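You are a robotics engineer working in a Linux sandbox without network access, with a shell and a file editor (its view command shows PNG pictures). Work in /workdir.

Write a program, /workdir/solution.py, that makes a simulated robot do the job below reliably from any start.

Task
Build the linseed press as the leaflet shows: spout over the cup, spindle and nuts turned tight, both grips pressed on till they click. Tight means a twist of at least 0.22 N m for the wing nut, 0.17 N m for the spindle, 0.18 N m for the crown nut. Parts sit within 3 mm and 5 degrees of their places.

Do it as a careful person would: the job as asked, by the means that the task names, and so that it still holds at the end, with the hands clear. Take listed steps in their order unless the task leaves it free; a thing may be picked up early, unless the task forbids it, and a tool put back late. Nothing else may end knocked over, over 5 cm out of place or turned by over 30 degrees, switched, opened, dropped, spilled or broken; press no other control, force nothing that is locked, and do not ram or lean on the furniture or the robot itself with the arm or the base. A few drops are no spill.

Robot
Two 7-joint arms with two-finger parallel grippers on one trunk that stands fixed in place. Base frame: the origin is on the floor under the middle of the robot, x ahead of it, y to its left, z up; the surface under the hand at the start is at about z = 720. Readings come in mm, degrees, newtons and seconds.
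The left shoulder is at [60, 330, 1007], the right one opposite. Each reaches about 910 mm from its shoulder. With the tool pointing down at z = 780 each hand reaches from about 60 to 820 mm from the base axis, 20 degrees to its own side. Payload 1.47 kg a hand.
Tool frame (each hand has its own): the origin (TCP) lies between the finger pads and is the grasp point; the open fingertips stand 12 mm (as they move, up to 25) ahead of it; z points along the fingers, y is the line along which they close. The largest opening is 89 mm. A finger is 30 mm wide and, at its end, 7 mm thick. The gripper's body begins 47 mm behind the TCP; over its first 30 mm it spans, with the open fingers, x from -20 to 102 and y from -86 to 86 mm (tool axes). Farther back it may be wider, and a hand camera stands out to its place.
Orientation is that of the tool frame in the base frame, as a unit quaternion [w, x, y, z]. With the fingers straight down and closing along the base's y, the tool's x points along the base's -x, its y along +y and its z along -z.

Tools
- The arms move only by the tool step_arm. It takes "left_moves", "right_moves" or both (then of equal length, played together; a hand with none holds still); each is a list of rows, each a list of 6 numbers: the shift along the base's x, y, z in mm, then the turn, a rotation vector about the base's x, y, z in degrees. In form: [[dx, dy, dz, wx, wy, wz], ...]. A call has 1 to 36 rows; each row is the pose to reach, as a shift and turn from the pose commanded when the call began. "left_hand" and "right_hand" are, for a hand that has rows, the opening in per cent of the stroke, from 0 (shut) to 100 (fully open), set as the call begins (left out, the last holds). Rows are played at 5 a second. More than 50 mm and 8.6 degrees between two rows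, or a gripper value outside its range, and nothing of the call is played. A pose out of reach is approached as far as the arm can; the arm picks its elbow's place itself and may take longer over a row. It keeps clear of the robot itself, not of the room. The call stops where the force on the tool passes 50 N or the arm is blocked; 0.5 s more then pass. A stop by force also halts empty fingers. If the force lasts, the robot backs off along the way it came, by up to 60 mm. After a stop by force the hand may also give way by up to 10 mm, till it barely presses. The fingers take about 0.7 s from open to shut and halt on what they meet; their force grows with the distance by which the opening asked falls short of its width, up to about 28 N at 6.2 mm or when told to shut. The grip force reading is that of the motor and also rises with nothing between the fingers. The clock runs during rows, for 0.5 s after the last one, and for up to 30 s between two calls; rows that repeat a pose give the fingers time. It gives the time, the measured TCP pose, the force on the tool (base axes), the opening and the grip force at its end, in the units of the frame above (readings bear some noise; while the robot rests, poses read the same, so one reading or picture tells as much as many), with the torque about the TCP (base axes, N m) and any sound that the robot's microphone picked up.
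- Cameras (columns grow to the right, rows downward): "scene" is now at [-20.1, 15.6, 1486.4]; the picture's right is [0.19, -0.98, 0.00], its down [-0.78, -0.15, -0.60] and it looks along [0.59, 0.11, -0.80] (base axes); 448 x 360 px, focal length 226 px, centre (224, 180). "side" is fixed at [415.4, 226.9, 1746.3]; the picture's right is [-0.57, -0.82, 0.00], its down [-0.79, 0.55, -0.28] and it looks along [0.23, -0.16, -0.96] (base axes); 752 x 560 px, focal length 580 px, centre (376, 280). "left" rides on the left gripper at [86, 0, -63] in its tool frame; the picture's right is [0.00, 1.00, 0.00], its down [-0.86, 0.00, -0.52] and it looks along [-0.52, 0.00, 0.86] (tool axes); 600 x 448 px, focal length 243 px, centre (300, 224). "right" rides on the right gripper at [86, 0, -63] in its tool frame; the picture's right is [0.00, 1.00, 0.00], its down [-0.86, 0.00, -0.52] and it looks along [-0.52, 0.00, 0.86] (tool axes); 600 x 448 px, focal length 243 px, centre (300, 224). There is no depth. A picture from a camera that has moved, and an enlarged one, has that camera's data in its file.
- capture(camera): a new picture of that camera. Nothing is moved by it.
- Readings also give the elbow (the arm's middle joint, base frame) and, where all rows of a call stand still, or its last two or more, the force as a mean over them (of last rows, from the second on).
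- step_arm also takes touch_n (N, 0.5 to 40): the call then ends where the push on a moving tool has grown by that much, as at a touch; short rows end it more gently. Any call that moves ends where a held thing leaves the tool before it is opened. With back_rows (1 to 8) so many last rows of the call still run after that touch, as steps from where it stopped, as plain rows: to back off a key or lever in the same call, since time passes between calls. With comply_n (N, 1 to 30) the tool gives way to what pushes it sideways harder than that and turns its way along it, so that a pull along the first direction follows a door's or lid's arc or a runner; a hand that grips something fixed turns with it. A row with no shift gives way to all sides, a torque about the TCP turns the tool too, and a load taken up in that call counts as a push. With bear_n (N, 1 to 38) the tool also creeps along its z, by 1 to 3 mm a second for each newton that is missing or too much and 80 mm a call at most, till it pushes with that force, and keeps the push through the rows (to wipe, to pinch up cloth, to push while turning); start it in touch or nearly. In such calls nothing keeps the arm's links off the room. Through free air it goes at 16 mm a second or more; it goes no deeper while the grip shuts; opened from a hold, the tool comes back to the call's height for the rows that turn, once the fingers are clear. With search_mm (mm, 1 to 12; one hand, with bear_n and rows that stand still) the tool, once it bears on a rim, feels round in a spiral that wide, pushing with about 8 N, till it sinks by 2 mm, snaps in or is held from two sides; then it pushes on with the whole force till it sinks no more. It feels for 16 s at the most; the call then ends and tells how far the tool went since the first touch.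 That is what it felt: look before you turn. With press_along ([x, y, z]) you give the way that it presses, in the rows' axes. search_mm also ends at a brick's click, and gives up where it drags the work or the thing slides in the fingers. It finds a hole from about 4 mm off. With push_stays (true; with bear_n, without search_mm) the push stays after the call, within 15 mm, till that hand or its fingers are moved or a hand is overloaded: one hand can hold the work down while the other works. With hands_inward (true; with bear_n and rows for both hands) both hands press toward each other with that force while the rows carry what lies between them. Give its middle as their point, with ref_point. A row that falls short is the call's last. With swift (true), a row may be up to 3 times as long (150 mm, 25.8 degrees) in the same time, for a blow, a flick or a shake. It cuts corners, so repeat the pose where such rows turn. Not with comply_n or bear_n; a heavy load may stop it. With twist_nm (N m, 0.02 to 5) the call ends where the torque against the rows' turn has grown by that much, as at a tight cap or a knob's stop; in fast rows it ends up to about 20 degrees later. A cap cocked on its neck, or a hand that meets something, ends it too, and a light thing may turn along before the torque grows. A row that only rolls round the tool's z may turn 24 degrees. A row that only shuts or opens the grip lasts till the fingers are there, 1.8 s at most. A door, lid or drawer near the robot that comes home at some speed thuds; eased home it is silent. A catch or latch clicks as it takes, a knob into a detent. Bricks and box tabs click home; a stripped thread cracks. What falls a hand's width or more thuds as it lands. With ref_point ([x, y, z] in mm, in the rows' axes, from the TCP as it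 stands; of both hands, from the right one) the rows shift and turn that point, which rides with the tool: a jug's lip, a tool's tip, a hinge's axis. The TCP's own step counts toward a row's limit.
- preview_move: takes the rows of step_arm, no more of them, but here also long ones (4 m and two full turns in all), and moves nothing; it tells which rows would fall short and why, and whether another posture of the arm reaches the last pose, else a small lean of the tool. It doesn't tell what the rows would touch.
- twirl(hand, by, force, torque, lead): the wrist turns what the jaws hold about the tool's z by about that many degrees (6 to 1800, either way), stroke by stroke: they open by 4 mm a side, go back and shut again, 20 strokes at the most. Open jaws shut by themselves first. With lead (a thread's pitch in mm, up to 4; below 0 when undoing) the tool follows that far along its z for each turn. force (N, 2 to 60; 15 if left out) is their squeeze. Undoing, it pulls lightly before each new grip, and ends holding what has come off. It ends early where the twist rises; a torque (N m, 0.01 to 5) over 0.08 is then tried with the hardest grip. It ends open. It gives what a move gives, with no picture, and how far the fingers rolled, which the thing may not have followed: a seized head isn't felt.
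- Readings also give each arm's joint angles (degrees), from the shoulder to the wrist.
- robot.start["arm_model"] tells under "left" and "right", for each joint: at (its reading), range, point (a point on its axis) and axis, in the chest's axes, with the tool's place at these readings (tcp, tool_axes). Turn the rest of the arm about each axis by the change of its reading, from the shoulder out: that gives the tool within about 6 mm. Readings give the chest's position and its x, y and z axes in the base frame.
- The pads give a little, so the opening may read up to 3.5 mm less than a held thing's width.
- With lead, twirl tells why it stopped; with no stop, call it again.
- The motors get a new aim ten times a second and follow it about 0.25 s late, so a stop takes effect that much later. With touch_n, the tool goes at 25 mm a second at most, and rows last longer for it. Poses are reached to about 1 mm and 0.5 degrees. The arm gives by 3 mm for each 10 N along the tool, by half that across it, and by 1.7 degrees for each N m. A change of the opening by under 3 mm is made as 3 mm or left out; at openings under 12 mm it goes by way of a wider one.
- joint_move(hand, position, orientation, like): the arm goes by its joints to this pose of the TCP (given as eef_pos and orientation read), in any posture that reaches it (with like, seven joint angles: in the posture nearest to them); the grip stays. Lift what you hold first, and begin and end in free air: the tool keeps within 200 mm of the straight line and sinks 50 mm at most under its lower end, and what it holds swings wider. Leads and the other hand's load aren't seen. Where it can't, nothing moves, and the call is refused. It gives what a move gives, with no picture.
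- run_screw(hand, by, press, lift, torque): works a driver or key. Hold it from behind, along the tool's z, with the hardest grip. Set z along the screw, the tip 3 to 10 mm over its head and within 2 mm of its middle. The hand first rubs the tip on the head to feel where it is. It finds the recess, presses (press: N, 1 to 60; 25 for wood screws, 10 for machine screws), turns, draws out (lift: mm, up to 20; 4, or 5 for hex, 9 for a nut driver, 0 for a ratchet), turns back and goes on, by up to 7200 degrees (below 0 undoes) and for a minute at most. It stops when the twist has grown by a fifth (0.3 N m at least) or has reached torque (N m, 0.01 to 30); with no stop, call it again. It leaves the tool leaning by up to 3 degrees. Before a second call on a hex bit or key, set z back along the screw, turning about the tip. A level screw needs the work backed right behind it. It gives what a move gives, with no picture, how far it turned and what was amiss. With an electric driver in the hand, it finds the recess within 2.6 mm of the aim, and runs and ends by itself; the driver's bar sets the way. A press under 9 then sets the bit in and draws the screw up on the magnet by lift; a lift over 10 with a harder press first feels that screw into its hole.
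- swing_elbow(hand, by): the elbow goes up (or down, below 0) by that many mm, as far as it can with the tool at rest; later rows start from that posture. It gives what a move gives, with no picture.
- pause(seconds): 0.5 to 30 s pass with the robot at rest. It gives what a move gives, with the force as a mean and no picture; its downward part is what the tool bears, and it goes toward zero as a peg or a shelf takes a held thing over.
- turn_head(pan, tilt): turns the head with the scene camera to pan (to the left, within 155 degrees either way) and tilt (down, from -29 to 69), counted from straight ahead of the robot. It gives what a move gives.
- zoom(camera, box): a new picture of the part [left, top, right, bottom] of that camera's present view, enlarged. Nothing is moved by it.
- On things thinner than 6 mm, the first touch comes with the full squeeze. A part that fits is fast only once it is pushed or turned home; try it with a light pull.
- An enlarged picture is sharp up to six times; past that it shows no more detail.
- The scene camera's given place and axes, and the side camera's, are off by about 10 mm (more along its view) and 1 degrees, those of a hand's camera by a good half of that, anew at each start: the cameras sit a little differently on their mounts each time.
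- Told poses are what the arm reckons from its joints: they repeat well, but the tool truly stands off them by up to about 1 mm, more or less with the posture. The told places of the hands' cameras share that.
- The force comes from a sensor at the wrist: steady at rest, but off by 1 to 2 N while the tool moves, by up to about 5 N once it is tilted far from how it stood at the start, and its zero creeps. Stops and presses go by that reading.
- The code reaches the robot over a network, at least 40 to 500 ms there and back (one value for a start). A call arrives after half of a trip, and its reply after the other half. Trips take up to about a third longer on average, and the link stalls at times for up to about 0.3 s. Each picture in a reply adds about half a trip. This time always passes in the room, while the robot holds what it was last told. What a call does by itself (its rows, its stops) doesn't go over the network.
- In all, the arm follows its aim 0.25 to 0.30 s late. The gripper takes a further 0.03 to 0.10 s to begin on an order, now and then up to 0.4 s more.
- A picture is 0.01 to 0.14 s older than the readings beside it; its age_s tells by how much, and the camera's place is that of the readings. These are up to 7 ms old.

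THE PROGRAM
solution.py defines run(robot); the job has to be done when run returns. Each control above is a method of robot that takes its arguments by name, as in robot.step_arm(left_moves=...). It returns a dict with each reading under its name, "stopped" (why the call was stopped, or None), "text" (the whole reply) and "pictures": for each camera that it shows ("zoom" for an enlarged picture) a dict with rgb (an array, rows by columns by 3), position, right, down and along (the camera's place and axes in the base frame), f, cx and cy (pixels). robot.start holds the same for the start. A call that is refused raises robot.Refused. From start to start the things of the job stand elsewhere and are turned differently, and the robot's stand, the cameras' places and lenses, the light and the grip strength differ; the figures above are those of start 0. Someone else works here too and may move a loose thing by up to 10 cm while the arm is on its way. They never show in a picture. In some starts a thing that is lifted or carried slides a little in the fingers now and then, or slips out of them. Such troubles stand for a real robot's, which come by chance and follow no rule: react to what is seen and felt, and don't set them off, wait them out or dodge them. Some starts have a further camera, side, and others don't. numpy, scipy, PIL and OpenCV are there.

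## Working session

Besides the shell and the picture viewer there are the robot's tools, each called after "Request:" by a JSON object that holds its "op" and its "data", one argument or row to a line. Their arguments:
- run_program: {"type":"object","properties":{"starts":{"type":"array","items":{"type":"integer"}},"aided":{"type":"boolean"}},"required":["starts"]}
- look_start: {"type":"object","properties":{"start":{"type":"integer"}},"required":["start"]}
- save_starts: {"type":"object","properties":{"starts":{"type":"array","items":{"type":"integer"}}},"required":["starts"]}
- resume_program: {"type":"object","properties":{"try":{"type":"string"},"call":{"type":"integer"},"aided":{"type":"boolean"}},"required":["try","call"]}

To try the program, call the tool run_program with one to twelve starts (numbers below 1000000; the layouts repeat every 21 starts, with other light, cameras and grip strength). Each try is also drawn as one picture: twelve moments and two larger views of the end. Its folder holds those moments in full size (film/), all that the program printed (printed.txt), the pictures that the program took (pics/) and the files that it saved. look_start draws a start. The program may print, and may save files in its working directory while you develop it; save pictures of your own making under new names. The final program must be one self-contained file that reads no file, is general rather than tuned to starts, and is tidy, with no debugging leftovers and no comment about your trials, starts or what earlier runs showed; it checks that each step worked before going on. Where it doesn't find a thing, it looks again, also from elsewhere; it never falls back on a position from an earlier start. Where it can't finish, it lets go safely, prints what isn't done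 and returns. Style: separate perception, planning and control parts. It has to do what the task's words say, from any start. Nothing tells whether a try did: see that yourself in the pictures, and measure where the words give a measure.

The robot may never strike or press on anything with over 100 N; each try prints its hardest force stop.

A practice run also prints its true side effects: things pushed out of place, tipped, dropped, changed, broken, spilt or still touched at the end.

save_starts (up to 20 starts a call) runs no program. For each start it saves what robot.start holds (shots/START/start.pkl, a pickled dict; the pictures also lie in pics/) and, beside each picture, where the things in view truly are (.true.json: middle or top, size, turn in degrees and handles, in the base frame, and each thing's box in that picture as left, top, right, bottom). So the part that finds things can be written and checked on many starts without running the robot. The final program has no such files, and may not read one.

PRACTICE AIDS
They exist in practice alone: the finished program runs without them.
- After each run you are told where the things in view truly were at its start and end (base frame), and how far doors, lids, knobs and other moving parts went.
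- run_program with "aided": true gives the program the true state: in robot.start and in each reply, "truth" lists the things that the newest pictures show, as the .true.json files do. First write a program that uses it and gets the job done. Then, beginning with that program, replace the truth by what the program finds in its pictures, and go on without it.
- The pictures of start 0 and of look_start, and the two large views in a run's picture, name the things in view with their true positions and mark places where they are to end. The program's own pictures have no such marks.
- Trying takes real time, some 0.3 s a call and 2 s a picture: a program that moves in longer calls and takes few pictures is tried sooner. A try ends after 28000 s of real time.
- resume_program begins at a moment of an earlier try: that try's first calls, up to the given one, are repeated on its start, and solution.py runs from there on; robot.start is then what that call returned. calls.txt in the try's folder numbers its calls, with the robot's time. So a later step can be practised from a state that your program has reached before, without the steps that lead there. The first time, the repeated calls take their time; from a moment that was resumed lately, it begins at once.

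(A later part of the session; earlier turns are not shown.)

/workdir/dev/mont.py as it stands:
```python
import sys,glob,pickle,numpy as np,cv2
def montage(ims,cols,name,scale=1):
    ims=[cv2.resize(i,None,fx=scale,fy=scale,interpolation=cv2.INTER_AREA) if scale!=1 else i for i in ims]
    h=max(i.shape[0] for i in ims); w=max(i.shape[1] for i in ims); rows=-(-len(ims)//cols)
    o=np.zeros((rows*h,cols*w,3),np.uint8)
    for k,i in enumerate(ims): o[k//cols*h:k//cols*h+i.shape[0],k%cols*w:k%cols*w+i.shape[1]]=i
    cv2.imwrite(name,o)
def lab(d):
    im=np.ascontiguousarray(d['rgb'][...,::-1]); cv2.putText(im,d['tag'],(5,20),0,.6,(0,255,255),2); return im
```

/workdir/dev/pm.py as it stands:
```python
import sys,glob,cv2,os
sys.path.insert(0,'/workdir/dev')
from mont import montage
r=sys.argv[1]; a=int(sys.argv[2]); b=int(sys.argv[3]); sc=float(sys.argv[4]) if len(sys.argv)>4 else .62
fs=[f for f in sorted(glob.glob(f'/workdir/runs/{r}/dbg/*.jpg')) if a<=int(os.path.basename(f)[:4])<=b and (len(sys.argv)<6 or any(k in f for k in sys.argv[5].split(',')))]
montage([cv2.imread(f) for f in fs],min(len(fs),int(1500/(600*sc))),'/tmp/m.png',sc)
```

```bash
cd /workdir && cat src/b_parts.py
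```

```text
# =============================================================================
# The kit and the hand: shapes in their own frames, z up as the leaflet draws them
# =============================================================================

TABLE = 720.0
ROD_X, ROD_TOP, SEAT_Y = 68.0, 182.0, -79.0
PIN_X, PIN_TOP = 52.0, 28.0
RACK_PEG_X, RACK_TOP = 60.0, 12.0


class Hold:
    """Where the fingers may close on a part: along a span of the z axis of a frame that stands at place in it.

    turns lists the ways that the fingers may close, counted from that frame's y; None allows all.
    With wall, they close on a wall that far from the axis.
    """

    def __init__(self, width, span, place=np.eye(4), turns=None, cost=0.0, wall=0.0):
        self.width, self.span, self.place, self.cost, self.wall = width, span, place, cost, wall
        self.turns = range(0, 360, 15) if turns is None else [a + half for a in turns for half in (0, 180)]


class Kind:
    """A sort of part.

    period: after how many degrees about z it looks the same again, 0 if it is round.
    handles: holds by which it can be drawn over the table, but not lifted.
    rests: the turns about x that it can lie in; the first `usual` of them are those of a kit laid out.
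    staged: those in which it may be set down between two grasps; from a small one it tips upright.
    two_ended: it is the same upside down. soft: it bears only a light grip.
    """

    def __init__(self, name, solids, colour, count=1, period=0, holds=(), handles=(), rests=(0,), usual=1,
                 staged=(0, 25, 90), two_ended=False, soft=False):
        self.name, self.colour, self.count, self.period = name, colour, count, period
        self.shape, self.holds, self.handles = Shape(*solids), holds, handles
        self.rests, self.usual, self.staged, self.two_ended, self.soft = rests, usual, staged, two_ended, soft

    def resting(self, x, y, angle, rest=0, spin=0):
        """The pose on the table with the part's middle over x, y."""
        pose = turn(z=angle) @ turn(x=rest) @ turn(z=spin)
        middle = apply(pose, self.shape.middle)
        return moved(pose, (x - middle[0], y - middle[1], TABLE - self.depth(rest, spin)))

    @functools.cache
    def depth(self, rest, spin):
        return float(apply(turn(x=rest) @ turn(z=spin), self.shape.surface)[:, 2].min())

    def headings(self, rest, step):
        """The turns about the vertical that look different in that rest."""
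        period = self.period if rest % 180 == 0 else 360
        return np.arange(0, period, step) if period else [0]


def both_ends(make):
    return [make(turn(z=angle)) for angle in (0, 180)]


BASE = Kind("base", [
    Prism(rounded([(-97.8, 57.8), (-97.8, -29.8), (-49.7, -107.8), (49.7, -107.8), (97.8, -29.8), (97.8, 57.8)], 15),
          1.5, 13.7),
    *both_ends(lambda end: Lathe([(0, 12), (3.9, 12, 0), (3.9, 180), (3, ROD_TOP), (0, ROD_TOP)], end @ shift(ROD_X))),
    Lathe([(0, -0.5), (18, -0.5, 0), (18, 46, 0), (48, 46, 0), (48, 51.7), (0, 51.7)]),
    Lathe([(22.2, 14), (25.3, 14, 0), (25.3, 18.4), (23.8, 18.4), (22.2, 17, 0)], shift(y=SEAT_Y)),
    *[block((42.6, 46.5), (-6, 6), (51, 57.5), turn(z=angle), drawn=False) for angle in (90, 20, 160, -38, -142)],
    *[block(xs, (-48, -43), (51, 57.5), drawn=False) for xs in ((-15, -10.5), (10.5, 15))],
], "green", period=360)

RACK = Kind("rack", [
    block((-85, 85), (-28, 28), (0, 11)),
    Lathe([(6.6, 11, 0), (11.9, 11, 0), (11.9, 40.5), (6.6, 40.5)]),
    *both_ends(lambda end: Lathe([(0, 11), (4, 11), (4, 52), (0, 52)], end @ shift(RACK_PEG_X), drawn=False)),
], "wood", period=180)

CUP = Kind("cup", [
    Lathe([(0, 0), (19, 0), (21, 2), (21, 31.9), (19.4, 33), (17.9, 31.9), (17.9, 3, 0), (0, 3)]),
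], "steel", holds=[Hold(42, (3, 31))], rests=(0, 90, 180))

PAN = Kind("pan", [
    Lathe([(0, 0), (42, 0), (42, 17.1), (39, 17.1), (39, 3), (5, 3), (5, 8.7), (3.5, 11.2), (0, 11.2)]),
    *[block(xs, (-65.8, -41), (0, 17.1)) for xs in ((-9.6, -6.9), (6.9, 9.6))],
    block((-9.6, 9.6), (-65.8, -41), (0, 3), drawn=False),
], "steel", period=360, rests=(0, 180),
    holds=[Hold(84, (1, 17), turns=range(45, 136, 15)), Hold(7.4, (5, 17), cost=8, wall=38.3)])

PLATE = Kind("plate", [
    Lathe([(5.5, 0), (21.6, 0), (21.6, 10.4), (20.1, 12), (18.3, 12), (17.3, 11, 0), (16.4, 12), (12.4, 12),
           (11.4, 11, 0), (10.4, 12), (5.5, 12)]),
], "brass", holds=[Hold(43.2, (0.5, 10.4))], rests=(0, 180, 90))

RING = Kind("ring", [
    Lathe([(22.2, 4.7), (25.6, 4.7, 0), (25.6, 0), (29.2, 0), (29.2, 17.1), (28.5, 17.9), (25.2, 17.9), (25.2, 20.8),
           (24.2, 21.8), (23.2, 21.8), (22.2, 20.8)]),
], "steel", count=3, holds=[Hold(58.4, (0.5, 17))], rests=(0, 180, 90))

PUCK = Kind("puck", [
    Lathe([(0, 0), (19.7, 0, 0), (20.8, 1.2), (20.8, 22.8), (19.7, 24), (0, 24)]),
], "wood", holds=[Hold(41.6, (2, 22))], rests=(0, 90), two_ended=True, soft=True)

PISTON = Kind("piston", [
    Lathe([(0, 0), (20.3, 0, 0), (21.7, 1.5), (21.7, 19), (20.7, 20), (12, 20, 0), (12, 35), (11, 36, 0), (0, 36)]),
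], "green", holds=[Hold(24, (21, 35)), Hold(43.4, (2, 19), cost=2)], rests=(0, 90, 180, 122))

PILLAR = Kind("pillar", [
    Lathe([(4.55, 1.5), (6.1, 0), (10, 0), (10, 125), (6.1, 125), (4.55, 123.5)]),
], "steel", count=2, holds=[Hold(20, (95, 124)), Hold(20, (60, 90), cost=2)], rests=(90, 0), usual=0, staged=(0, 90),
    two_ended=True)

CROSSHEAD = Kind("crosshead", [
    *both_ends(lambda end: Lathe([(4.7, 0), (14, 0), (14, 17.6), (4.7, 17.6)], end @ shift(ROD_X))),
    *both_ends(lambda end: Prism([(14, 0), (58, 0), (58, 14.5), (14, 20.5)], -9, 9, end @ turn(x=90))),
    Lathe([(6.5, 0), (17, 0), (17, 23.6), (8, 23.6), (6.5, 22.2)]),
], "green", period=180, rests=(0, 90, 180), staged=(0, 50, 90),
    holds=[Hold(34, (1, 23), turns=(-15, 0, 15)), *[Hold(18, (1, 16), shift(x), turns=(0,), cost=6) for x in (-36, 36)],
           Hold(23.6, (-16, 16), shift(z=11.8) @ turn(x=90), turns=(0,))],
    handles=[Hold(28, (1, 17), shift(x), turns=range(-45, 46, 15)) for x in (-ROD_X, ROD_X)])

WASHER = Kind("washer", [
    Lathe([(4.55, 1.05), (5.55, 0), (12, 0), (12, 6), (5.55, 6), (4.55, 4.95)]),
], "steel", count=2, holds=[Hold(24, (0, 6))], two_ended=True)

WING_NUT = Kind("wing nut", [
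    Lathe([(4.3, 0), (9.1, 0), (9.1, 11.6), (4.3, 11.6)]),
    *both_ends(lambda end: Prism([(8, 0.6), (9.3, 0.6), (19.7, 12.8), (19.1, 19.1), (14.2, 19.8), (7.9, 11.6)],
                                 -1.7, 1.7, end @ turn(x=90))),
], "brass", count=2, period=180, rests=(0, 132, 90, 180), staged=(0, 25, 38, 90),
    holds=[Hold(18.2, (0, 11.5), turns=(0,)), Hold(18.2, (0, 11.5), turns=(-20, 20), cost=5),
           Hold(39.4, (12, 19), turns=(90,), cost=8)])

SPINDLE_BODY = Lathe([(0, 0), (3, 0), (4.8, 3.1, 0), (4.8, 23, 0), (5.85, 23), (5.85, 53, 0), (12.8, 53, 0), (13.8, 54.1),
                      (13.8, 66.1, 0), (12.8, 67.2), (2.9, 67.2, 0), (2.9, 90.2, 0), (2, 91.5), (0, 91.5)])
SPINDLE = Kind("spindle", [
    SPINDLE_BODY, Lathe([(0, 67), (6, 67, 0), (6, 78.8, 0), (0, 78.8)], drawn=False),
], "steel", holds=[Hold(27.8, (54, 66)), Hold(11.7, (14, 51), cost=5)], rests=(80, 114), staged=(80,))
SPINDLE_WITH_DRIVE = Shape(SPINDLE_BODY, block((-5.9, 5.9), (-3.9, 3.9), (67.2, 78.6)))

BAR = Kind("bar", [
    *both_ends(lambda end: Lathe([(0, 0), (12, 0), (12, 11), (4, 11, 0), (4, 26.3), (3, PIN_TOP), (0, PIN_TOP)],
                                 end @ shift(PIN_X))),
    *both_ends(lambda end: Prism([(12, -8.45), (44, -6.3), (44, 6.3), (12, 8.45)], 0, 11.9, end)),
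    block((-13.3, 13.3), (-11.4, 11.4), (0, 11.9)),
    block((-6.45, 6.45), (-4.5, 4.5), (6, 11.9), opaque=False),
], "green", period=180, rests=(0, 90, 118), staged=(0, 20, 50, 90),
    holds=[Hold(22.8, (0.5, 11.5), turns=(0,)), *[Hold(8, (13, 26), shift(x), cost=12) for x in (-PIN_X, PIN_X)],
           Hold(11.9, (-11, 11), shift(z=5.95) @ turn(x=90), turns=(0,))])

CROWN = Kind("crown nut", [
    Lathe([(3.2, 10), (3.2, 0), (13.4, 0), (13.4, 15.3), (11, 18, 0), (6, 20.3, 0), (0, 21)]),
], "brass", holds=[Hold(26.8, (0.5, 15))], rests=(0, 90, 180))

GRIP = Kind("grip", [
    Lathe([(0, 17), (4.2, 17, 0), (4.2, 1.2), (5.5, 0), (9.5, 0), (11.5, 18), (11.5, 28, 0), (9, 33), (0, 33)]),
], "wood", count=2, holds=[Hold(23, (17, 29))], rests=(90, 83.7, 0, 180), usual=2, staged=(0, 90))

KINDS = [BASE, RACK, CROSSHEAD, BAR, PISTON, PLATE, CROWN, WING_NUT, PUCK, GRIP, PAN, RING, CUP, WASHER, SPINDLE, PILLAR]

STROKE = 88.8
CAMERA_MOUNT = frame((86, 0, -63), np.array([[0, 1, 0], [-0.85618, 0, -0.51668], [-0.51668, 0, 0.85618]]).T)
PAD_HALF, PAD_SETBACK, PAD_LENGTH = 14.65, 1.55, 37.4


def fingertip(opening):
    """How far the fingertips stand ahead of the TCP."""
    return np.sqrt(55 ** 2 - (opening / 2 - 9) ** 2) - 30.45


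FINGER = Shape(
    Prism(rounded([(-PAD_HALF, -38.95), (PAD_HALF, -38.95), (PAD_HALF, -PAD_SETBACK), (-PAD_HALF, -PAD_SETBACK)], 3),
          -2.1, -0.06),
    Prism([(-15.8, -40.1), (15.8, -40.1)] + rounded([(-15.8, -40), (15.8, -40), (15.8, 0), (-15.8, 0)], 4.2)[10:],
          -7.07, -2.1),
    block((-7.7, 7.7), (-40, -11.55), (-14.04, -7.07)),
    block((-12, 12), (-62, -33), (-28, -7.5), drawn=False),
    block((-8, 8), (-56, -40.6), (-25, -3), drawn=False),
)


def finger_shape(opening):
    """Both fingers in the tool frame."""
    return Shape(*[solid for side in (0, 180)
                   for solid in FINGER.placed(turn(z=side) @ shift(0, opening / 2, fingertip(opening)) @ turn(x=90))])
```

```bash
cd /workdir && cat src/g_grasps.py; cat dev/tumble.py
```

```text
# =============================================================================
# Planning: grasps that suit a part both where it lies and where it is to go
# =============================================================================

TILTS = (0, 10, 20, 30, 45, 60, 75, 90, 98, 105, 120, 135, 150, 165, 180)  # of the fingers against the part's axis
PICK_GAPS = (8.0, 3.5)  # mm between each finger and the part on the way in
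RELEASE_GAPS = (6.0, 3.0)
LEAN_COST = 0.07  # per degree that the tool leans


class Grasp:
    """A tool pose in a part's frame. overhang leads from where the pads press to the part's middle."""

    def __init__(self, pose, width, cost=0.0, overhang=np.zeros(3)):
        self.pose, self.width, self.cost, self.overhang = pose, width, cost, overhang

    def opening(self, gap):
        return min(self.width + 2 * gap, STROKE)


def fits_in_hand(points, width):
    """Whether a part with these points in the tool frame touches the pads only."""
    x, y, z = np.abs(points[:, 0]), np.abs(points[:, 1]), points[:, 2]
    on_fingers = (x < 18) & (z < fingertip(width) + 1) & (y > width / 2 + 0.3)
    on_palm = (x < 105) & (y < 55) & (z < -42)
    return not np.any(on_fingers | on_palm)


@functools.cache
def grasps(kind, hold, tilt):
    """The ways to close the pads on a hold with the fingers tilted that far from pointing down its axis."""
    flip = turn(y=180 * (tilt > 90))
    tilt = min(tilt, 180 - tilt)
    tip, (bottom, top) = fingertip(hold.width), sorted(flip[2, 2] * np.array(hold.span))
    line = np.column_stack([np.zeros((40, 2)), np.linspace(bottom, top, 40)])
    points = thinned(kind.shape.surface, 2.5)
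    found = []
    for signed in {tilt, -tilt}:
        axes = turn(y=signed) @ DOWN
        ends = apply(axes, [(x, 0, z) for x in (-11.6, 11.6) for z in (tip - 4.2, tip - 36)])
        ahead = -np.sign(signed) or 1
        beyonds = (9, 12, 15.8, 22, 3.7 + 23.2 * np.cos(np.radians(tilt))) if tilt else (15.8,)
        for lowest, beyond in itertools.product(np.arange(bottom - 7, top - 2.9, 2), beyonds):
            pose = moved(axes, (ahead * (beyond - 4.2 - (ahead * ends[:, 0]).max()), 0, lowest + 4.2 - ends[:, 2].min()))
            x, _, z = apply(inverse(pose), line).T
            on_pad = (np.abs(x) < PAD_HALF - 1.5) & (z < tip - PAD_SETBACK) & (z > tip - PAD_LENGTH)
            length = on_pad.mean() * (top - bottom)
            if length < min(3.5, 0.5 * (top - bottom)):
                continue
            depth = tip - z[on_pad].min()
            cost = (hold.cost + 4 * (1 - min(length / min(top - bottom, 18), 1)) + 0.08 * abs(x[on_pad].mean())
                    + 0.5 * max(min(12, top - bottom + 3) - depth, 0) + 0.02 * depth)
            for angle in hold.turns if kind.period else (0,):
                place = hold.place @ turn(z=angle) @ shift(y=hold.wall) @ flip
                grasp = Grasp(place @ pose, hold.width, cost, kind.shape.middle - apply(place, line[on_pad].mean(0)))
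                if fits_in_hand(apply(inverse(grasp.pose), points), hold.width):
                    found.append(grasp)
    return found


def alike(period, pose):
    """All poses in which a part with that period is the same as in this one."""
    return [pose @ turn(z=angle) for angle in range(0, 360, period or 15)]


class Site:
    """One end of a transfer: the poses that the part may have there, and the rise from which the hand comes down.

    steepest limits the lean of the tool, and slant the sine of the angle by which the closing line is off level.
    short is how far over its pose the part may be let go.
    """

    def __init__(self, poses, rise, gaps, costs=0.0, steepest=76.0, slant=0.55, short=0.0):
        self.poses, self.rise, self.gaps = np.array(poses), rise, gaps
        self.steepest, self.slant, self.short = steepest, slant, short
        self.costs = np.broadcast_to(costs, len(self.poses))

    def rate(self, chain, candidates, terrain, budgets):
        """For each grasp: its least cost here, the part's pose for that, and how far the fingers may open."""
        tools = self.poses[None] @ np.array([grasp.pose for grasp in candidates])[:, None]
        tools[..., 2, 3] += self.short
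        leans = np.degrees(np.arccos(np.clip(-tools[..., 2, 2], -1, 1)))
        slants = np.abs(tools[..., 2, 1])
        overhangs = np.einsum("pab,gb->gpa", self.poses[:, :2, :3], np.array([grasp.overhang for grasp in candidates]))
        costs = self.costs + LEAN_COST * leans + 25 * slants + 0.07 * np.linalg.norm(overhangs, axis=2)
        costs[(leans > self.steepest) | (slants > self.slant) | (costs > budgets[:, None])] = np.inf
        width, narrow, wide = candidates[0].width, candidates[0].opening(self.gaps[-1]), candidates[0].opening(self.gaps[0])

        def add(rating):
            left = costs < budgets[:, None]
            costs[~left] = np.inf
            if left.any():
                costs[left] += rating(tools[left])

        def reach(poses):
            angles, strain = chain.solve(poses)
            return np.where(chain.links_clear(angles, terrain), strain / 2, np.inf)

        def crowding(poses):
            rating = np.where(hand_clear(poses, (width, narrow), terrain), 2.5, np.inf)
            rating[rating == 2.5] -= 1.5 * hand_clear(poses[rating == 2.5], (width, narrow), terrain, 1)
            rating[rating == 1.0] -= hand_clear(poses[rating == 1.0], (width, wide), terrain, 1)
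            return rating

        finger = FINGER_CLOUD[::9] + np.float32([0, width / 2, fingertip(width)])
        add(lambda poses: np.where(terrain.clear(poses, finger, FINGER_MARGINS[0]), 0, np.inf))
        add(reach)
        add(lambda poses: reach(shift(z=self.rise) @ poses))
        add(crowding)
        rows, best = np.arange(len(candidates)), costs.argmin(1)
        roomy = np.isfinite(costs[rows, best])
        roomy[roomy] = hand_clear(tools[rows, best][roomy], (width, wide), terrain)
        return costs[rows, best], self.poses[best], np.where(roomy, wide, narrow)


Transfer = collections.namedtuple("Transfer", "cost side grasp source pick_opening target release_opening")


def plan_transfer(kind, source, target, terrain, chains, budget=60.0, handles=()):
    """The cheapest way for one hand to take the part from one site to the other, or None."""
    best, holds = None, [*kind.holds, *handles]
    leans = {hold: [np.unique(np.round([lean(pose @ hold.place) for pose in site.poses[::5]])) for site in (source, target)]
             for hold in holds}

    def least_cost(tilt, hold):
        off = [np.abs(tilt - angles).min() for angles in leans[hold]]
        return hold.cost + LEAN_COST * sum(off) if off[0] <= source.steepest and off[1] <= target.steepest else np.inf

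    for tilt, hold, side in sorted(itertools.product(TILTS, holds, chains), key=lambda way: least_cost(*way[:2])):
        if least_cost(tilt, hold) >= budget:
            break
        candidates = grasps(kind, hold, tilt)
        costs = np.array([grasp.cost for grasp in candidates])
        ends = []
        for site in (source, target):
            keep = np.flatnonzero(costs < budget)
            candidates, costs, ends = [candidates[k] for k in keep], costs[keep], [values[keep] for values in ends]
            if candidates:
                more, *end = site.rate(chains[side], candidates, terrain, budget - costs)
                costs, ends = costs + more, ends + end
        if candidates and costs.min() < budget:
            k = costs.argmin()
            budget = costs[k]
            best = Transfer(budget, side, candidates[k], *(values[k] for values in ends))
    return best


def picking_site(thing, terrain):
    """Where a part lies, and how far it has to rise to come clear of a peg or rod that it may be on."""
    kind, points = thing.kind, thing.points[::10]
    poses = alike(kind.period, thing.pose)
    if kind.two_ended and lean(thing.pose) > 30:
        poses += alike(kind.period, thing.pose @ shift(z=kind.shape.high[2]) @ turn(x=180))
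    return Site(poses, max(55.0, 30 - terrain.room(points, 1.5).min()), PICK_GAPS)


def staging_site(thing, terrain, righting=False):
    """Bare spots in easy reach of both hands, and poses there that lean no more than the part does, or (righting) less."""
    kind = thing.kind
    bare = cv2.distanceTransform((terrain.coarse < TABLE + 1).astype(np.uint8), cv2.DIST_L2, 5) * COARSE
    spots = np.mgrid[340:640:15, -300:301:15].reshape(2, -1).T.astype(float)
    room = bare[terrain.cells(spots, COARSE)] - kind.shape.radius
    away = np.linalg.norm(spots - thing.middle[:2], axis=1)
    costs = (0.08 * np.maximum(70 - room, 0) + 0.012 * np.linalg.norm((spots - (480, 0)) * (1, 0.7), axis=1)
             + 0.004 * away + np.where((room < 12) | (away < 60), np.inf, 0))
    rests = [rest for rest in kind.staged if rest < lean(thing.pose) + (-15 if righting else 20)] or kind.staged[:1]
    poses, pose_costs = [], []
    for _ in range(4):
        best = costs.argmin()
        for rest in rests:
            for angle in range(0, 360 if rest else kind.period or 1, 30):
                pose = kind.resting(*spots[best], angle, rest)
                variants = alike(kind.period, pose)
                poses += variants
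                pose_costs += [costs[best] + 0.15 * rest + 3 * pose[0, 2] * (rest > 45)] * len(variants)
        costs[np.linalg.norm(spots - spots[best], axis=1) < 90] = np.inf
    return Site(poses, 30, RELEASE_GAPS, np.array(pose_costs), slant=0.66)


def fingertips_at(point, opening, angles, leans=(0,)):
    """Tool poses that bring the lowest part of the fingertips to a point."""
    poses = []
    for tilt, angle in itertools.product(leans, angles):
        axes = turn(z=angle) @ turn(y=tilt) @ DOWN
        poses.append(moved(axes, point + 4.2 * Z - apply(axes, (-11.6 * np.sign(tilt), 0, fingertip(opening) - 4.2))))
    return np.array(poses)


def best_reach(poses, costs, opening, terrain, chains, ways=((0, 0, 40),)):
    """The side and the index of the cheapest pose that a hand can take, and can go on from by each of the ways.

    None if there is no such pose.
    """
    options = []
    for side, chain in chains.items():
        totals = np.zeros(len(poses)) + (costs[side] if isinstance(costs, dict) else costs)
        for way in ((0, 0, 0), *ways):
            left = np.isfinite(totals)
            if left.any():
                ends = poses[left]
                ends[:, :3, 3] += np.broadcast_to(way, (len(poses), 3))[left]
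                angles, strain = chain.solve(ends)
                clear = np.isfinite(strain) & chain.links_clear(angles, terrain)
                clear[clear] = hand_clear(ends[clear], (opening,), terrain)
                totals[left] += np.where(clear, strain, np.inf)
        options.append((totals.min(), side, int(totals.argmin())))
    return min(options)[1:] if np.isfinite(min(options)[0]) else None


# The hand comes down to pose at that opening, shuts or bears down, and goes by way over the table.
Haul = collections.namedtuple("Haul", "side pose opening way")


def free_run(thing, direction, terrain, longest=110):
    """The way that a thing can slide in a direction with some room all round it."""
    points = thing.points[::10] + 14 * Z
    free = [terrain.room(points + length * direction, 12).min() > 0 for length in range(20, longest + 1, 10)]
    return 10 * (free + [False]).index(False) * direction


def drag(thing, terrain, chains):
    """A haul in which the fingers shut on a part and draw it nearer. Shutting turns a long part that lies askew to them."""
    kind, whole, others = thing.kind, terrain(), terrain(thing)
    lies_long = kind.period == 180 or 60 < lean(thing.pose) < 120
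    for skew in (0, 12, -12, 24, -24, 36, -36, 48, -48) if lies_long else (0,):
        turned = Thing(kind, turned_about(thing.pose, thing.middle, skew * Z))
        site = picking_site(turned, others)
        plan = (others.room(turned.points[::10] + 4 * Z, BODY_MARGINS[0] / 2).min() > 0
                and plan_transfer(kind, site, site, others, chains, handles=kind.handles))
        if not plan:
            continue
        pose, chain = plan.source @ plan.grasp.pose, {plan.side: chains[plan.side]}
        lever = norm((apply(pose, 12 * Z) - thing.middle)[:2])
        opening = plan.pick_opening if not skew else STROKE if hand_clear(pose[None], (STROKE,), whole)[0] else 65
        if lever * np.radians(abs(skew)) > 13 or (skew and not hand_clear(pose[None], (opening,), whole)[0]):
            continue
        outward = bearing(thing.middle - chains[plan.side].shoulder)
        runs = sorted((free_run(turned, -heading(outward + aside), others) for aside in (0, -25, 25)), key=norm)
        for way in (runs[-1], runs[-1] / 2, np.zeros(3)):
            if (skew or way.any()) and best_reach(pose[None], 0, plan.release_opening, others, chain, (way / 2, way, way + 40 * Z)):
                return Haul(plan.side, pose, opening, way)
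    return None


def rake(thing, terrain, chains):
    """A haul in which the shut fingertips bear on a part and draw it nearer."""
    whole, others, fingers = terrain(), terrain(thing), hand_clouds(0)[0]
    spots = thinned(thing.points[whole.room(thing.points, FINGER_MARGINS[0]) > -1.5], 5)
    poses, ways, costs = [], [], []
    for chain, aside in itertools.product(chains.values(), (0, -25, 25)):
        outward = bearing(thing.middle - chain.shoulder) + aside
        run = free_run(thing, -heading(outward), others)
        for way, tip in itertools.product((run, run / 2) if run.any() else (), fingertips_at(Z, 0, (outward + 180,), (15, 30, 45, 58))):
            resting = whole.clear([moved(tip, spot + 2 * Z) for spot in spots], fingers, FINGER_MARGINS[0])
            for spot in spots[resting]:
                poses.append(moved(tip, spot))
                ways.append(way)
                costs.append(0.1 * (norm(np.cross(spot - thing.middle, unit(way))[2]) + spot[2] - TABLE - norm(way)) + 0.04 * abs(aside))
    poses, ways = np.array(poses), np.array(ways)
    found = costs and best_reach(poses, costs, 0, others, chains, ((0, 0, 40), ways / 3, ways * 2 / 3, ways))
    return Haul(found[0], poses[found[1]], 0, ways[found[1]]) if found else None
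"""usage: tumble.py kinds... : each part in each rest, with the press built up to its step"""
exec(open('/workdir/dev/sim.py').read())
ATTEMPTS = 2
def one(k, rest, spin, angle, xy=(560, -210), n=3):
    step = STEPS[k]
    def edit(sc):
        sc.loose = [t for t in sc.loose if t.kind is RACK]
        for s in STEPS[:k]: sc.built.append(Thing(s.kind, s.seat_pose(sc)))
        sc.loose.append(Thing(step.kind, step.kind.resting(*xy, angle, rest, spin), .9, True))
    job = make(n, edit); job.done = k; t = time.process_time()
    try: job.do(step); r = 'ok'
    except Trouble as e: r = 'FAIL'
    return f"{r}{sum(x.startswith('move_aside') for x in NOTES)}" + 'd' * sum(x.startswith('draw_near') for x in NOTES)
if sys.argv[0].endswith('tumble.py'):
  for k in map(int, sys.argv[1].split(',')):
    kind = STEPS[k].kind
    for rest in kind.rests:
        t = time.process_time()
        _print(k, kind.name, rest, [one(k, rest, 0, a, (500, 130)) for a in ((0, 75, 190, 265) if rest % 180 or kind.period else (0,))], f'{time.process_time()-t:.0f}s', flush=True)
```

```bash
cd /workdir && python3 dev/pm.py 036_start13 400 660 0.5 'identify' ; N=14 W=230 ./lg 036_start13 548 558
```

```text
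[548] FIT check wing nut 0.74 n=379 at [612.8 13.5 885.4] d [2. 0. 2.3] w [0.1 -0.8 26.9]
[548] =========== STEP 14 wing nut cpu 157 wall 1479
[548] PLAN wing nut 0.0s None
[548] PLAN wing nut 0.6s (left 23.1 lean 1 65 tcp [-0.0 -20.0 21.0] w 39.4 from [441.0 141.0 729.0] to [501.0 122.0 724.0] 25 55.4 51.4)
[549] 973.8 J r {position: [337.7 -480.0 1083.5]} -> [337.6 -480.1 1084.1] F [-0.2 -0.2 1.0] w 60.4 [-36 -45 0 140 11 71 -38] 
[550] 976.9 J l {position: [456.2 156.6 803.7]} -> [456.1 156.4 803.5] F [-0.1 -0.2 -0.3] w 88.7 [22 9 1 136 1 36 68] 
[551] 978.2 s l 3x[0. 0. 0.] -> [456.1 156.5 803.5] F [0.1 -0.1 0.3] w 88.7 
[552] FIT look_at wing nut 0.69 n=385 at [441.6 141.9 730.3] d [0.3 0.5 0.9] w [-0. -0. 0.1]
[552] FIT look_at wing nut 0.73 n=386 at [441.5 141.9 729.9] d [-0.1 -0.1 -0.2] w [0.7 -0.9 0.]
[553] 979.5 s l 1x[-0.01 0.14 -14.81 0.66 -0.92 0.1] {hand: 62.4} -> [456.6 156.6 788.9] F [-0.3 -0.5 0.5] w 55.6 gf 0.1 
[554] 982.0 s l 9x[-0.07 0.07 -40.] {touch_n: 5} -> [456.2 156.7 748.7] F [-0.1 -0.2 0.1] w 55.6 
[555] 983.7 s l 1x[0. 0. 0.] {hand: 0.0} -> [456.0 156.8 748.6] F [-0.1 -0.2 0.2] w 40.0 gf 27.8 
[556] 985.6 s l 6x[0. 0. 55.] -> [455.9 157.1 803.9] F [0.1 -0.2 -0.1] w 40.0 
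[557] 986.6 s l 1x[0. 0. 32.04] -> [455.9 157.0 835.9] F [-0.3 0.1 0.0] w 40.0 
```

View /tmp/m.png

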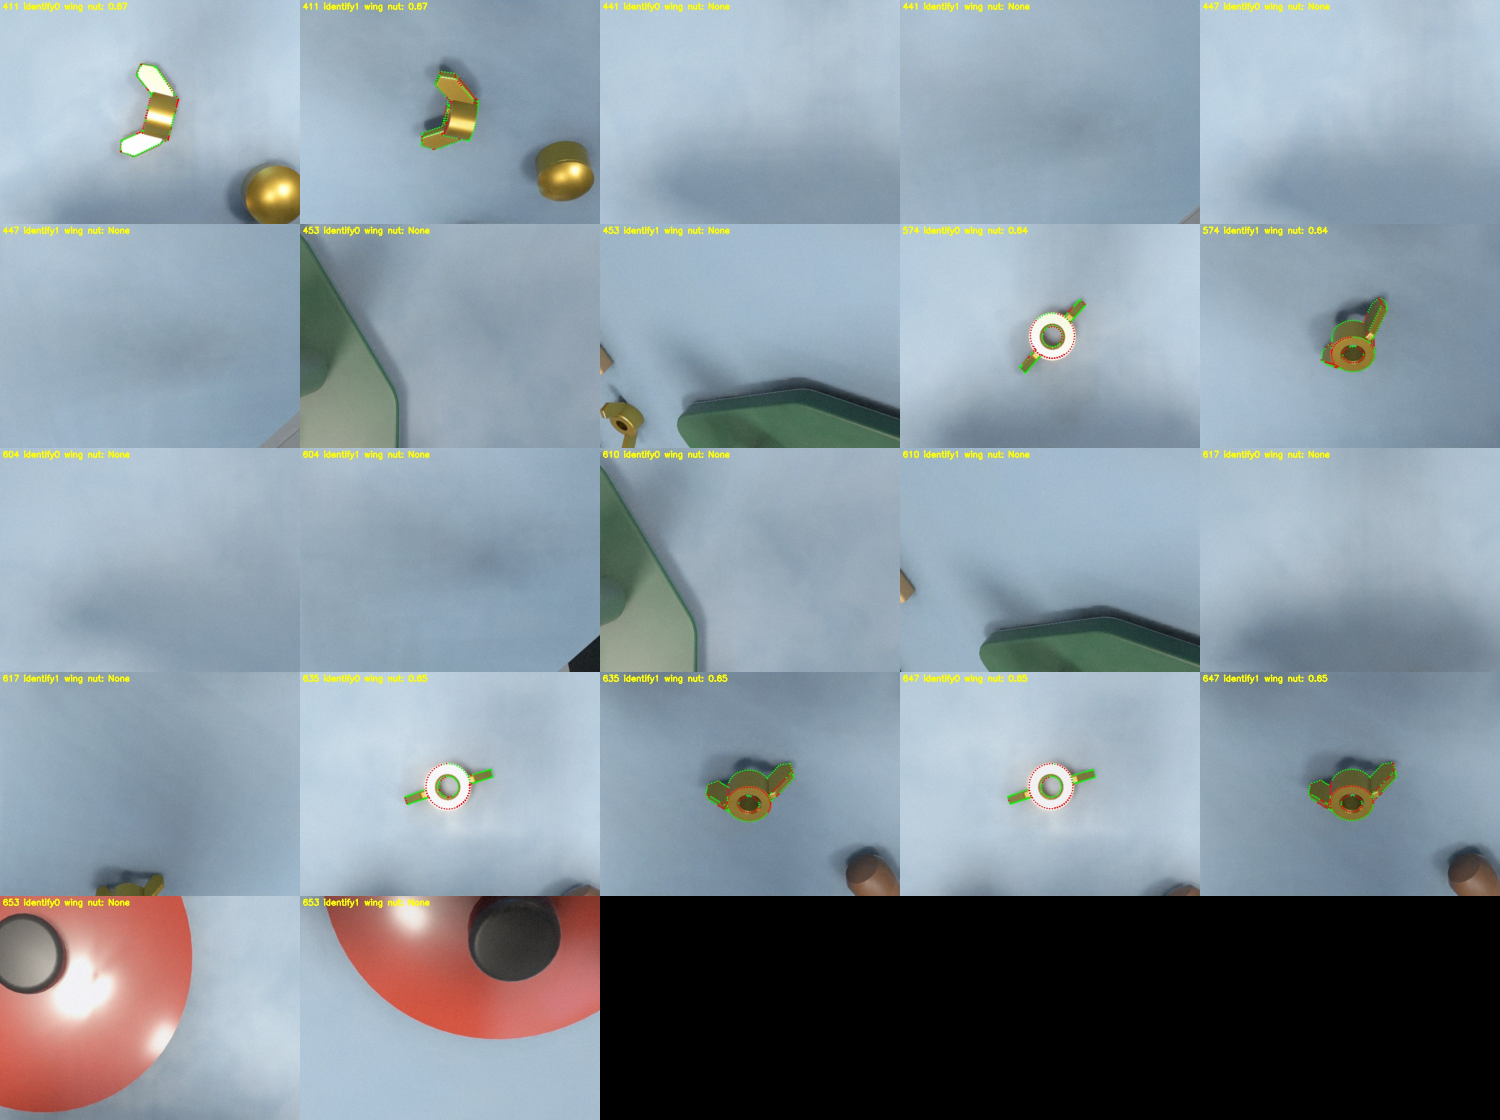

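```bash
cd /workdir && N=62 W=220 ./lg 036_start30 60 112; echo; N=30 W=220 ./lg 036_start27 322 345
```

```text
[60] FIT line_up base 0.86 n=642 at [611.7 45.7 721.8] d [0.5 0.5 1.3] w [0. 0. 0.1]
[61] 81.1 s l 5x[0.4 0.43 -14.52 0.06 -0.08 -0.] -> [532.5 45.4 778.0] F [0.1 0.0 -0.5] w 41.0 
[62] 83.8 s l 9x[-0. -0. -13.] {touch_n: 4} -> [532.9 45.0 768.2] F [0.0 0.1 0.4] w 41.0 [30 32 1 109 -1 40 17] STOP touch; the commanded pose now lies on the rows line as far along as the tool got 
[62] LOWER True 0.2 (short 0.0)
[63] 84.9 s l 1x[0. 0. 0.] {hand: 60.8} -> [532.8 45.0 768.2] F [0.0 0.2 0.2] w 54.0 gf 0.1 
[64] 86.5 s l 4x[-0.02 -0.08 40.] -> [533.2 45.6 808.2] F [0.1 0.1 -0.1] w 54.0 
[65] FIT check cup 0.91 n=581 at [533.2 45.2 735.9] d [0.5 -0.6 1.7] w [0. 0. -0.]
[65] =========== STEP 1 pan cpu 24 wall 176
[65] PLAN washer 0.1s None
[65] PLAN washer 0.1s None
[65] PLAN washer 0.1s None
[65] PLAN pan 1.5s (left 14.2 lean 20 20 tcp [-0.0 -9.0 21.0] w 84 from [762.0 239.0 720.0] to [612.0 46.0 772.0] 0 88.8 88.8)
[66] 90.5 s l 4x[0. 0. 137.75] -> [532.0 45.4 945.6] F [-0.2 0.1 0.0] w 54.0 
[67] 93.9 J l {position: [755.6 232.0 946.0]} -> [755.6 231.9 945.4] F [-0.3 -0.1 -0.6] w 54.0 [13 42 0 64 -20 66 -110] 
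[68] 96.5 s l 9x[0. 0. -150.] -> [755.9 232.1 795.7] F [0.1 0.2 0.0] w 54.0 
[69] 97.8 s l 1x[0. 0. 0.] {hand: 100.0} -> [756.0 232.1 795.8] F [-0.1 0.2 0.0] w 88.9 gf 0.1 
[70] FIT look_at pan 0.77 n=692 at [763.2 239.6 720.9] d [1.5 0.6 0.9] w [0. 0. -0.1]
[71] 99.5 s l 2x[1.55 0.62 -15. 0. -0. -0.1] {hand: 100.0} -> [757.4 233.2 780.9] F [0.0 0.2 0.1] w 88.9 gf 0.0 
[72] 102.2 s l 10x[-0. -0. -40.] {touch_n: 5} -> [757.6 232.6 740.9] F [-0.2 0.0 0.1] w 88.9 
[73] 103.9 s l 1x[0. 0. 0.] {hand: 0.0} -> [757.5 232.7 741.0] F [-0.8 0.4 0.1] w 82.5 gf 28.1 
[74] 105.8 s l 6x[0. 0. 55.] -> [756.7 232.8 795.6] F [-0.1 0.0 -2.6] w 82.5 
[75] 108.5 s l 5x[0. 0. 150.] -> [757.3 232.8 945.0] F [0.1 0.0 -2.4] w 82.5 
[76] 110.0 J l {position: [602.7 45.7 946.0]} -> [684.3 108.1 952.3] F [-1.5 -3.8 1.4] M [0.33 -0.12 0.11] w 6.8 [22 28 1 86 -18 52 -127] STOP (left hand): the held thing left the tool; heard: thud
[76] TROUBLE the pan slipped out of the fingers
[77] 111.9 s l 1x[0. 0. 0.] {hand: 23.4} -> [687.3 115.4 951.0] F [-0.1 0.0 0.0] w 20.9 gf 0.1 
[78] 113.5 s l 4x[0. 0. 35.] -> [686.9 114.8 986.1] F [0.0 0.1 -0.2] w 20.9 
[79] 115.4 s l 1x[0. 0. 30.] -> [687.1 115.4 1015.1] F [-0.2 0.0 0.0] w 20.9 
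[80] 118.6 J l {position: [627.6 138.2 1017.3]} -> [627.5 138.5 1016.6] F [-0.2 0.1 -0.1] w 20.9 [18 10 0 102 5 50 -15] 
[81] 120.7 s l 3x[0. 0. -3.79] -> [627.7 138.6 1013.8] F [0.0 0.0 0.0] w 20.9 
[82] 122.0 s l 1x[0. 0. 0.] {hand: 100.0} -> [627.7 138.6 1013.8] F [0.1 0.1 0.0] w 88.9 gf 0.1 
[86] TAKE_STOCK {rack: 1 pan: 1 pillar: 2}
[86] HINTS [[710.0 139.0 720.0] [596.0 11.0 774.0] [633.0 -20.0 735.0] [897.0 200.0 720.0]]
[87] 128.0 J l {position: [656.5 170.2 985.4]} -> [656.3 169.7 985.4] F [0.2 -0.4 -0.3] w 88.9 [15 16 -1 100 7 47 -21] 
[88] 129.3 s l 3x[0. 0. 0.] -> [656.3 170.2 985.5] F [-0.1 0.0 0.0] w 88.9 
[90] 131.9 J l {position: [675.3 228.7 949.5]} -> [675.5 229.0 949.3] F [-0.1 0.1 -0.1] w 88.9 [0 23 0 96 37 56 37] 
[91] 133.6 s l 5x[0. 0. -60.] -> [674.8 229.1 889.3] F [-0.1 0.0 -0.1] w 88.9 
[92] FIT identify pan spot [710.46 138.99 720.] 0.82 n=1023 mid [709.29 137.81 737.84] lean 9
[92] PLAN washer 0.1s None
[92] PLAN washer 0.1s None
[92] PLAN washer 0.1s None
[92] PLAN pan 0.5s (left 10.3 lean 4 10 tcp [5.0 8.0 21.0] w 84 from [718.0 143.0 727.0] to [612.0 46.0 772.0] 0 88.8 88.8)
[93] 165.5 J l {position: [719.0 147.4 831.4]} -> [719.7 147.8 831.5] F [-0.2 -0.2 -0.2] w 88.9 [15 49 -1 67 4 61 12] 
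[94] 167.1 s l 4x[11.56 -3.21 -30.] -> [730.8 144.8 801.3] F [0.0 -0.1 0.1] w 88.9 
[95] FIT look_at pan 0.75 n=714 at [718.5 143.2 727.8] d [0.2 0.1 1.2] w [0. -0. 0.2]
[96] 168.7 s l 2x[0.19 2.57 -15.07 0. -0. 0.2] {hand: 100.0} -> [730.8 146.7 785.5] F [0.1 0.1 -0.2] w 88.9 gf 0.0 
[97] 171.3 s l 9x[-0.01 -2.44 -39.92] {touch_n: 5} -> [730.6 144.9 746.3] F [-0.1 0.0 0.0] w 88.9 
[98] 173.0 s l 1x[0. 0. 0.] {hand: 0.0} -> [730.7 144.9 746.6] F [0.0 0.1 0.1] w 83.6 gf 27.3 
[99] 175.0 s l 6x[0. 0. 55.] -> [730.7 144.8 800.9] F [0.1 0.0 -2.7] w 83.6 
[100] 177.0 s l 5x[-11.56 3.2 150.] -> [719.2 147.6 950.8] F [0.1 0.2 -2.5] w 83.6 
[101] 178.7 J l {position: [619.7 41.2 951.4]} -> [619.4 41.6 951.0] F [0.1 0.2 -2.6] w 83.6 [27 24 0 91 0 55 -3] 
[102] FIT look_at_press base 0.86 n=481 at [610.7 46. 719.7] d [-0.9 0.3 -0.8] w [0. 0. 0.1]
[103] 181.3 s l 8x[0. -0. -131.54] -> [619.4 40.8 819.6] F [0.0 0.0 -2.4] w 83.6 
[104] FIT look_in_hand pan 0.78 n=847 at [610.9 45.8 799.] d [-0.5 0.3 1.1] w [1.1 0.1 0.2]
[105] FIT line_up base 0.87 n=403 at [611.2 45.4 720.4] d [-0.4 -0.3 -0.1] w [0. 0. 0.1]
[106] 184.0 s l 6x[0. -0.41 -16.06 -1.12 -0.08 -0.08] -> [619.7 40.6 803.7] F [0.1 -0.1 -2.6] w 83.6 
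[107] 186.2 s l 7x[-0. 0. -9.] {touch_n: 4} -> [620.1 40.5 796.4] F [-0.5 0.4 0.9] w 83.6 
[107] LOWER True 3.6 (short 2)
[108] 187.4 s l 1x[0. 0. 0.] {hand: 100.0} -> [619.6 40.5 795.9] F [0.0 -0.1 -0.1] w 84.7 gf 0.2 [26 36 2 100 1 34 -4] STOP the force on the tool passed its limit at 50 N (the readings are from after the stop); stops so 
[109] 188.9 s l 4x[0.26 0.46 40.] -> [620.2 41.0 836.4] F [0.1 0.1 0.1] w 84.7 stops so far: 1 the hardest at 50 N
[110] FIT check pan 0.79 n=794 at [611.6 45.2 772.7] d [0.4 -0.2 0.6] w [0.1 0.1 -0.2]
[110] =========== STEP 2 plate cpu 165 wall 516
[110] PLAN washer 0.2s None

[322] 610.5 s r 3x[0. 0. 0.] -> [819.6 -201.8 903.2] F [-0.1 -0.2 0.0] w 88.8 
[324] 612.8 J r {position: [819.2 -280.9 903.0]} -> [819.4 -280.9 902.5] F [0.3 -0.8 0.2] w 88.8 [2 44 0 75 19 34 23] 
[325] 614.2 s r 3x[0. 0. 0.] -> [819.3 -280.4 903.0] F [0.6 -0.5 -0.1] w 88.8 
[326] FIT identify crosshead spot [913.96 -241.35 720.] 0.83 n=726 mid [916.5 -243.75 731.96] lean 1
[326] PLAN crosshead 0.5s None
[326] PLAN crosshead 0.5s None
[326] PLAN crosshead 0.5s None
[326] PLAN crosshead 1.2s None
[326] PLAN crosshead 1.2s None
[326] PLAN crosshead 1.2s None
[326] PLAN crosshead 1.2s (right 27.2 lean 45 45 tcp [-74.0 -2.0 31.0] w 28 from [917.0 -244.0 720.0] to [917.0 -244.0 720.0] 1 35.0 35.0)
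[326] PLAN crosshead 1.2s None
[326] PLAN crosshead 1.2s (right 20.2 lean 45 45 tcp [17.0 4.0 30.0] w 34 from [917.0 -244.0 720.0] to [917.0 -244.0 720.0] 1 50.0 50.0)
[327] 630.2 J r {position: [899.7 -238.9 790.5]} -> [899.9 -238.6 790.6] F [0.6 -1.2 0.8] M [0.15 0.14 0.1] w 88.8 [9 74 -2 46 -42 24 59] 
[328] 631.6 s r 3x[0. 0. 0.] -> [899.9 -238.7 790.6] F [0.2 -1.0 0.7] M [0.13 0.1 0.09] w 88.8 
[329] FIT look_at crosshead 0.81 n=434 at [915.9 -243.7 720.2] d [-0.7 -0. 0.] w [0. 0. 0.1]
[330] 634.3 s r 7x[-0.7 -0.01 -32.] {touch_n: 5} -> [899.5 -238.7 759.0] F [0.6 -1.2 0.3] M [0.15 0.1 0.1] w 88.8 
[331] 636.5 s r 7x[0. 0. -8.] {touch_n: 5} -> [899.0 -238.9 751.0] F [0.7 -0.9 0.6] M [0.12 0.11 0.06] w 88.8 
[332] 638.3 s r 1x[0. 0. 0.] {hand: 0.0} -> [904.5 -236.6 769.4] F [-0.4 -0.4 1.2] M [0.11 0.11 0.07] w 0.0 gf 22.7 [9 79 -3 40 -41 23 60] STOP the force on the tool passed its limit at 50 N (the readings are from after 
[333] 641.5 s r 12x[-42.97 -25.56 1.] -> [861.6 -263.3 771.1] F [0.7 -0.8 0.5] M [0.1 0.12 0.06] w 0.0 stops so far: 1 the hardest at 50 N
[334] 642.6 s r 1x[0. 0. 0.] {hand: 15.8} -> [861.7 -263.3 771.1] F [0.6 -0.9 0.6] M [0.12 0.12 0.07] w 14.0 gf 0.1 stops so far: 1 the hardest at 50 N
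[335] 644.4 s r 5x[0. 0. 40.] -> [861.0 -263.1 811.0] F [0.5 -0.9 0.6] M [0.13 0.12 0.07] w 14.0 stops so far: 1 the hardest at 50 N
[336] 646.8 J r {position: [816.1 -268.1 921.1]} -> [816.4 -267.6 920.9] F [0.5 -0.7 -0.4] w 14.0 [5 51 0 55 -2 56 6] stops so far: 1 the hardest at 50 N
[337] 648.2 s r 3x[0. 0. 0.] -> [816.7 -267.8 920.7] F [0.4 -0.8 -0.7] w 14.0 stops so far: 1 the hardest at 50 N
[338] 649.8 s r 1x[0. 0. 0.] {hand: 100.0} -> [816.7 -267.8 920.7] F [0.3 -0.9 -0.9] w 88.3 gf 0.1 stops so far: 1 the hardest at 50 N
[340] 652.4 J r {position: [797.9 -198.4 900.7]} -> [798.3 -197.6 900.9] F [0.4 -0.5 -0.2] w 88.3 [17 50 0 62 -33 55 -53] stops so far: 1 the hardest at 50 N
[341] 653.7 s r 3x[0. 0. 0.] -> [798.4 -198.0 901.0] F [0.1 -0.7 0.0] w 88.3 stops so far: 1 the hardest at 50 N
[342] FIT identify crosshead spot [878.46 -268.14 720.] NONE
[343] 686.0 J r {position: [762.5 -191.9 986.0]} -> [762.9 -192.2 985.9] F [-0.1 -0.7 0.0] w 88.3 [17 32 -2 80 -24 46 -5] stops so far: 1 the hardest at 50 N
[344] 687.3 s r 3x[0. 0. 0.] -> [763.0 -192.1 986.1] F [0.5 -0.9 -0.1] w 88.3 stops so far: 1 the hardest at 50 N
```

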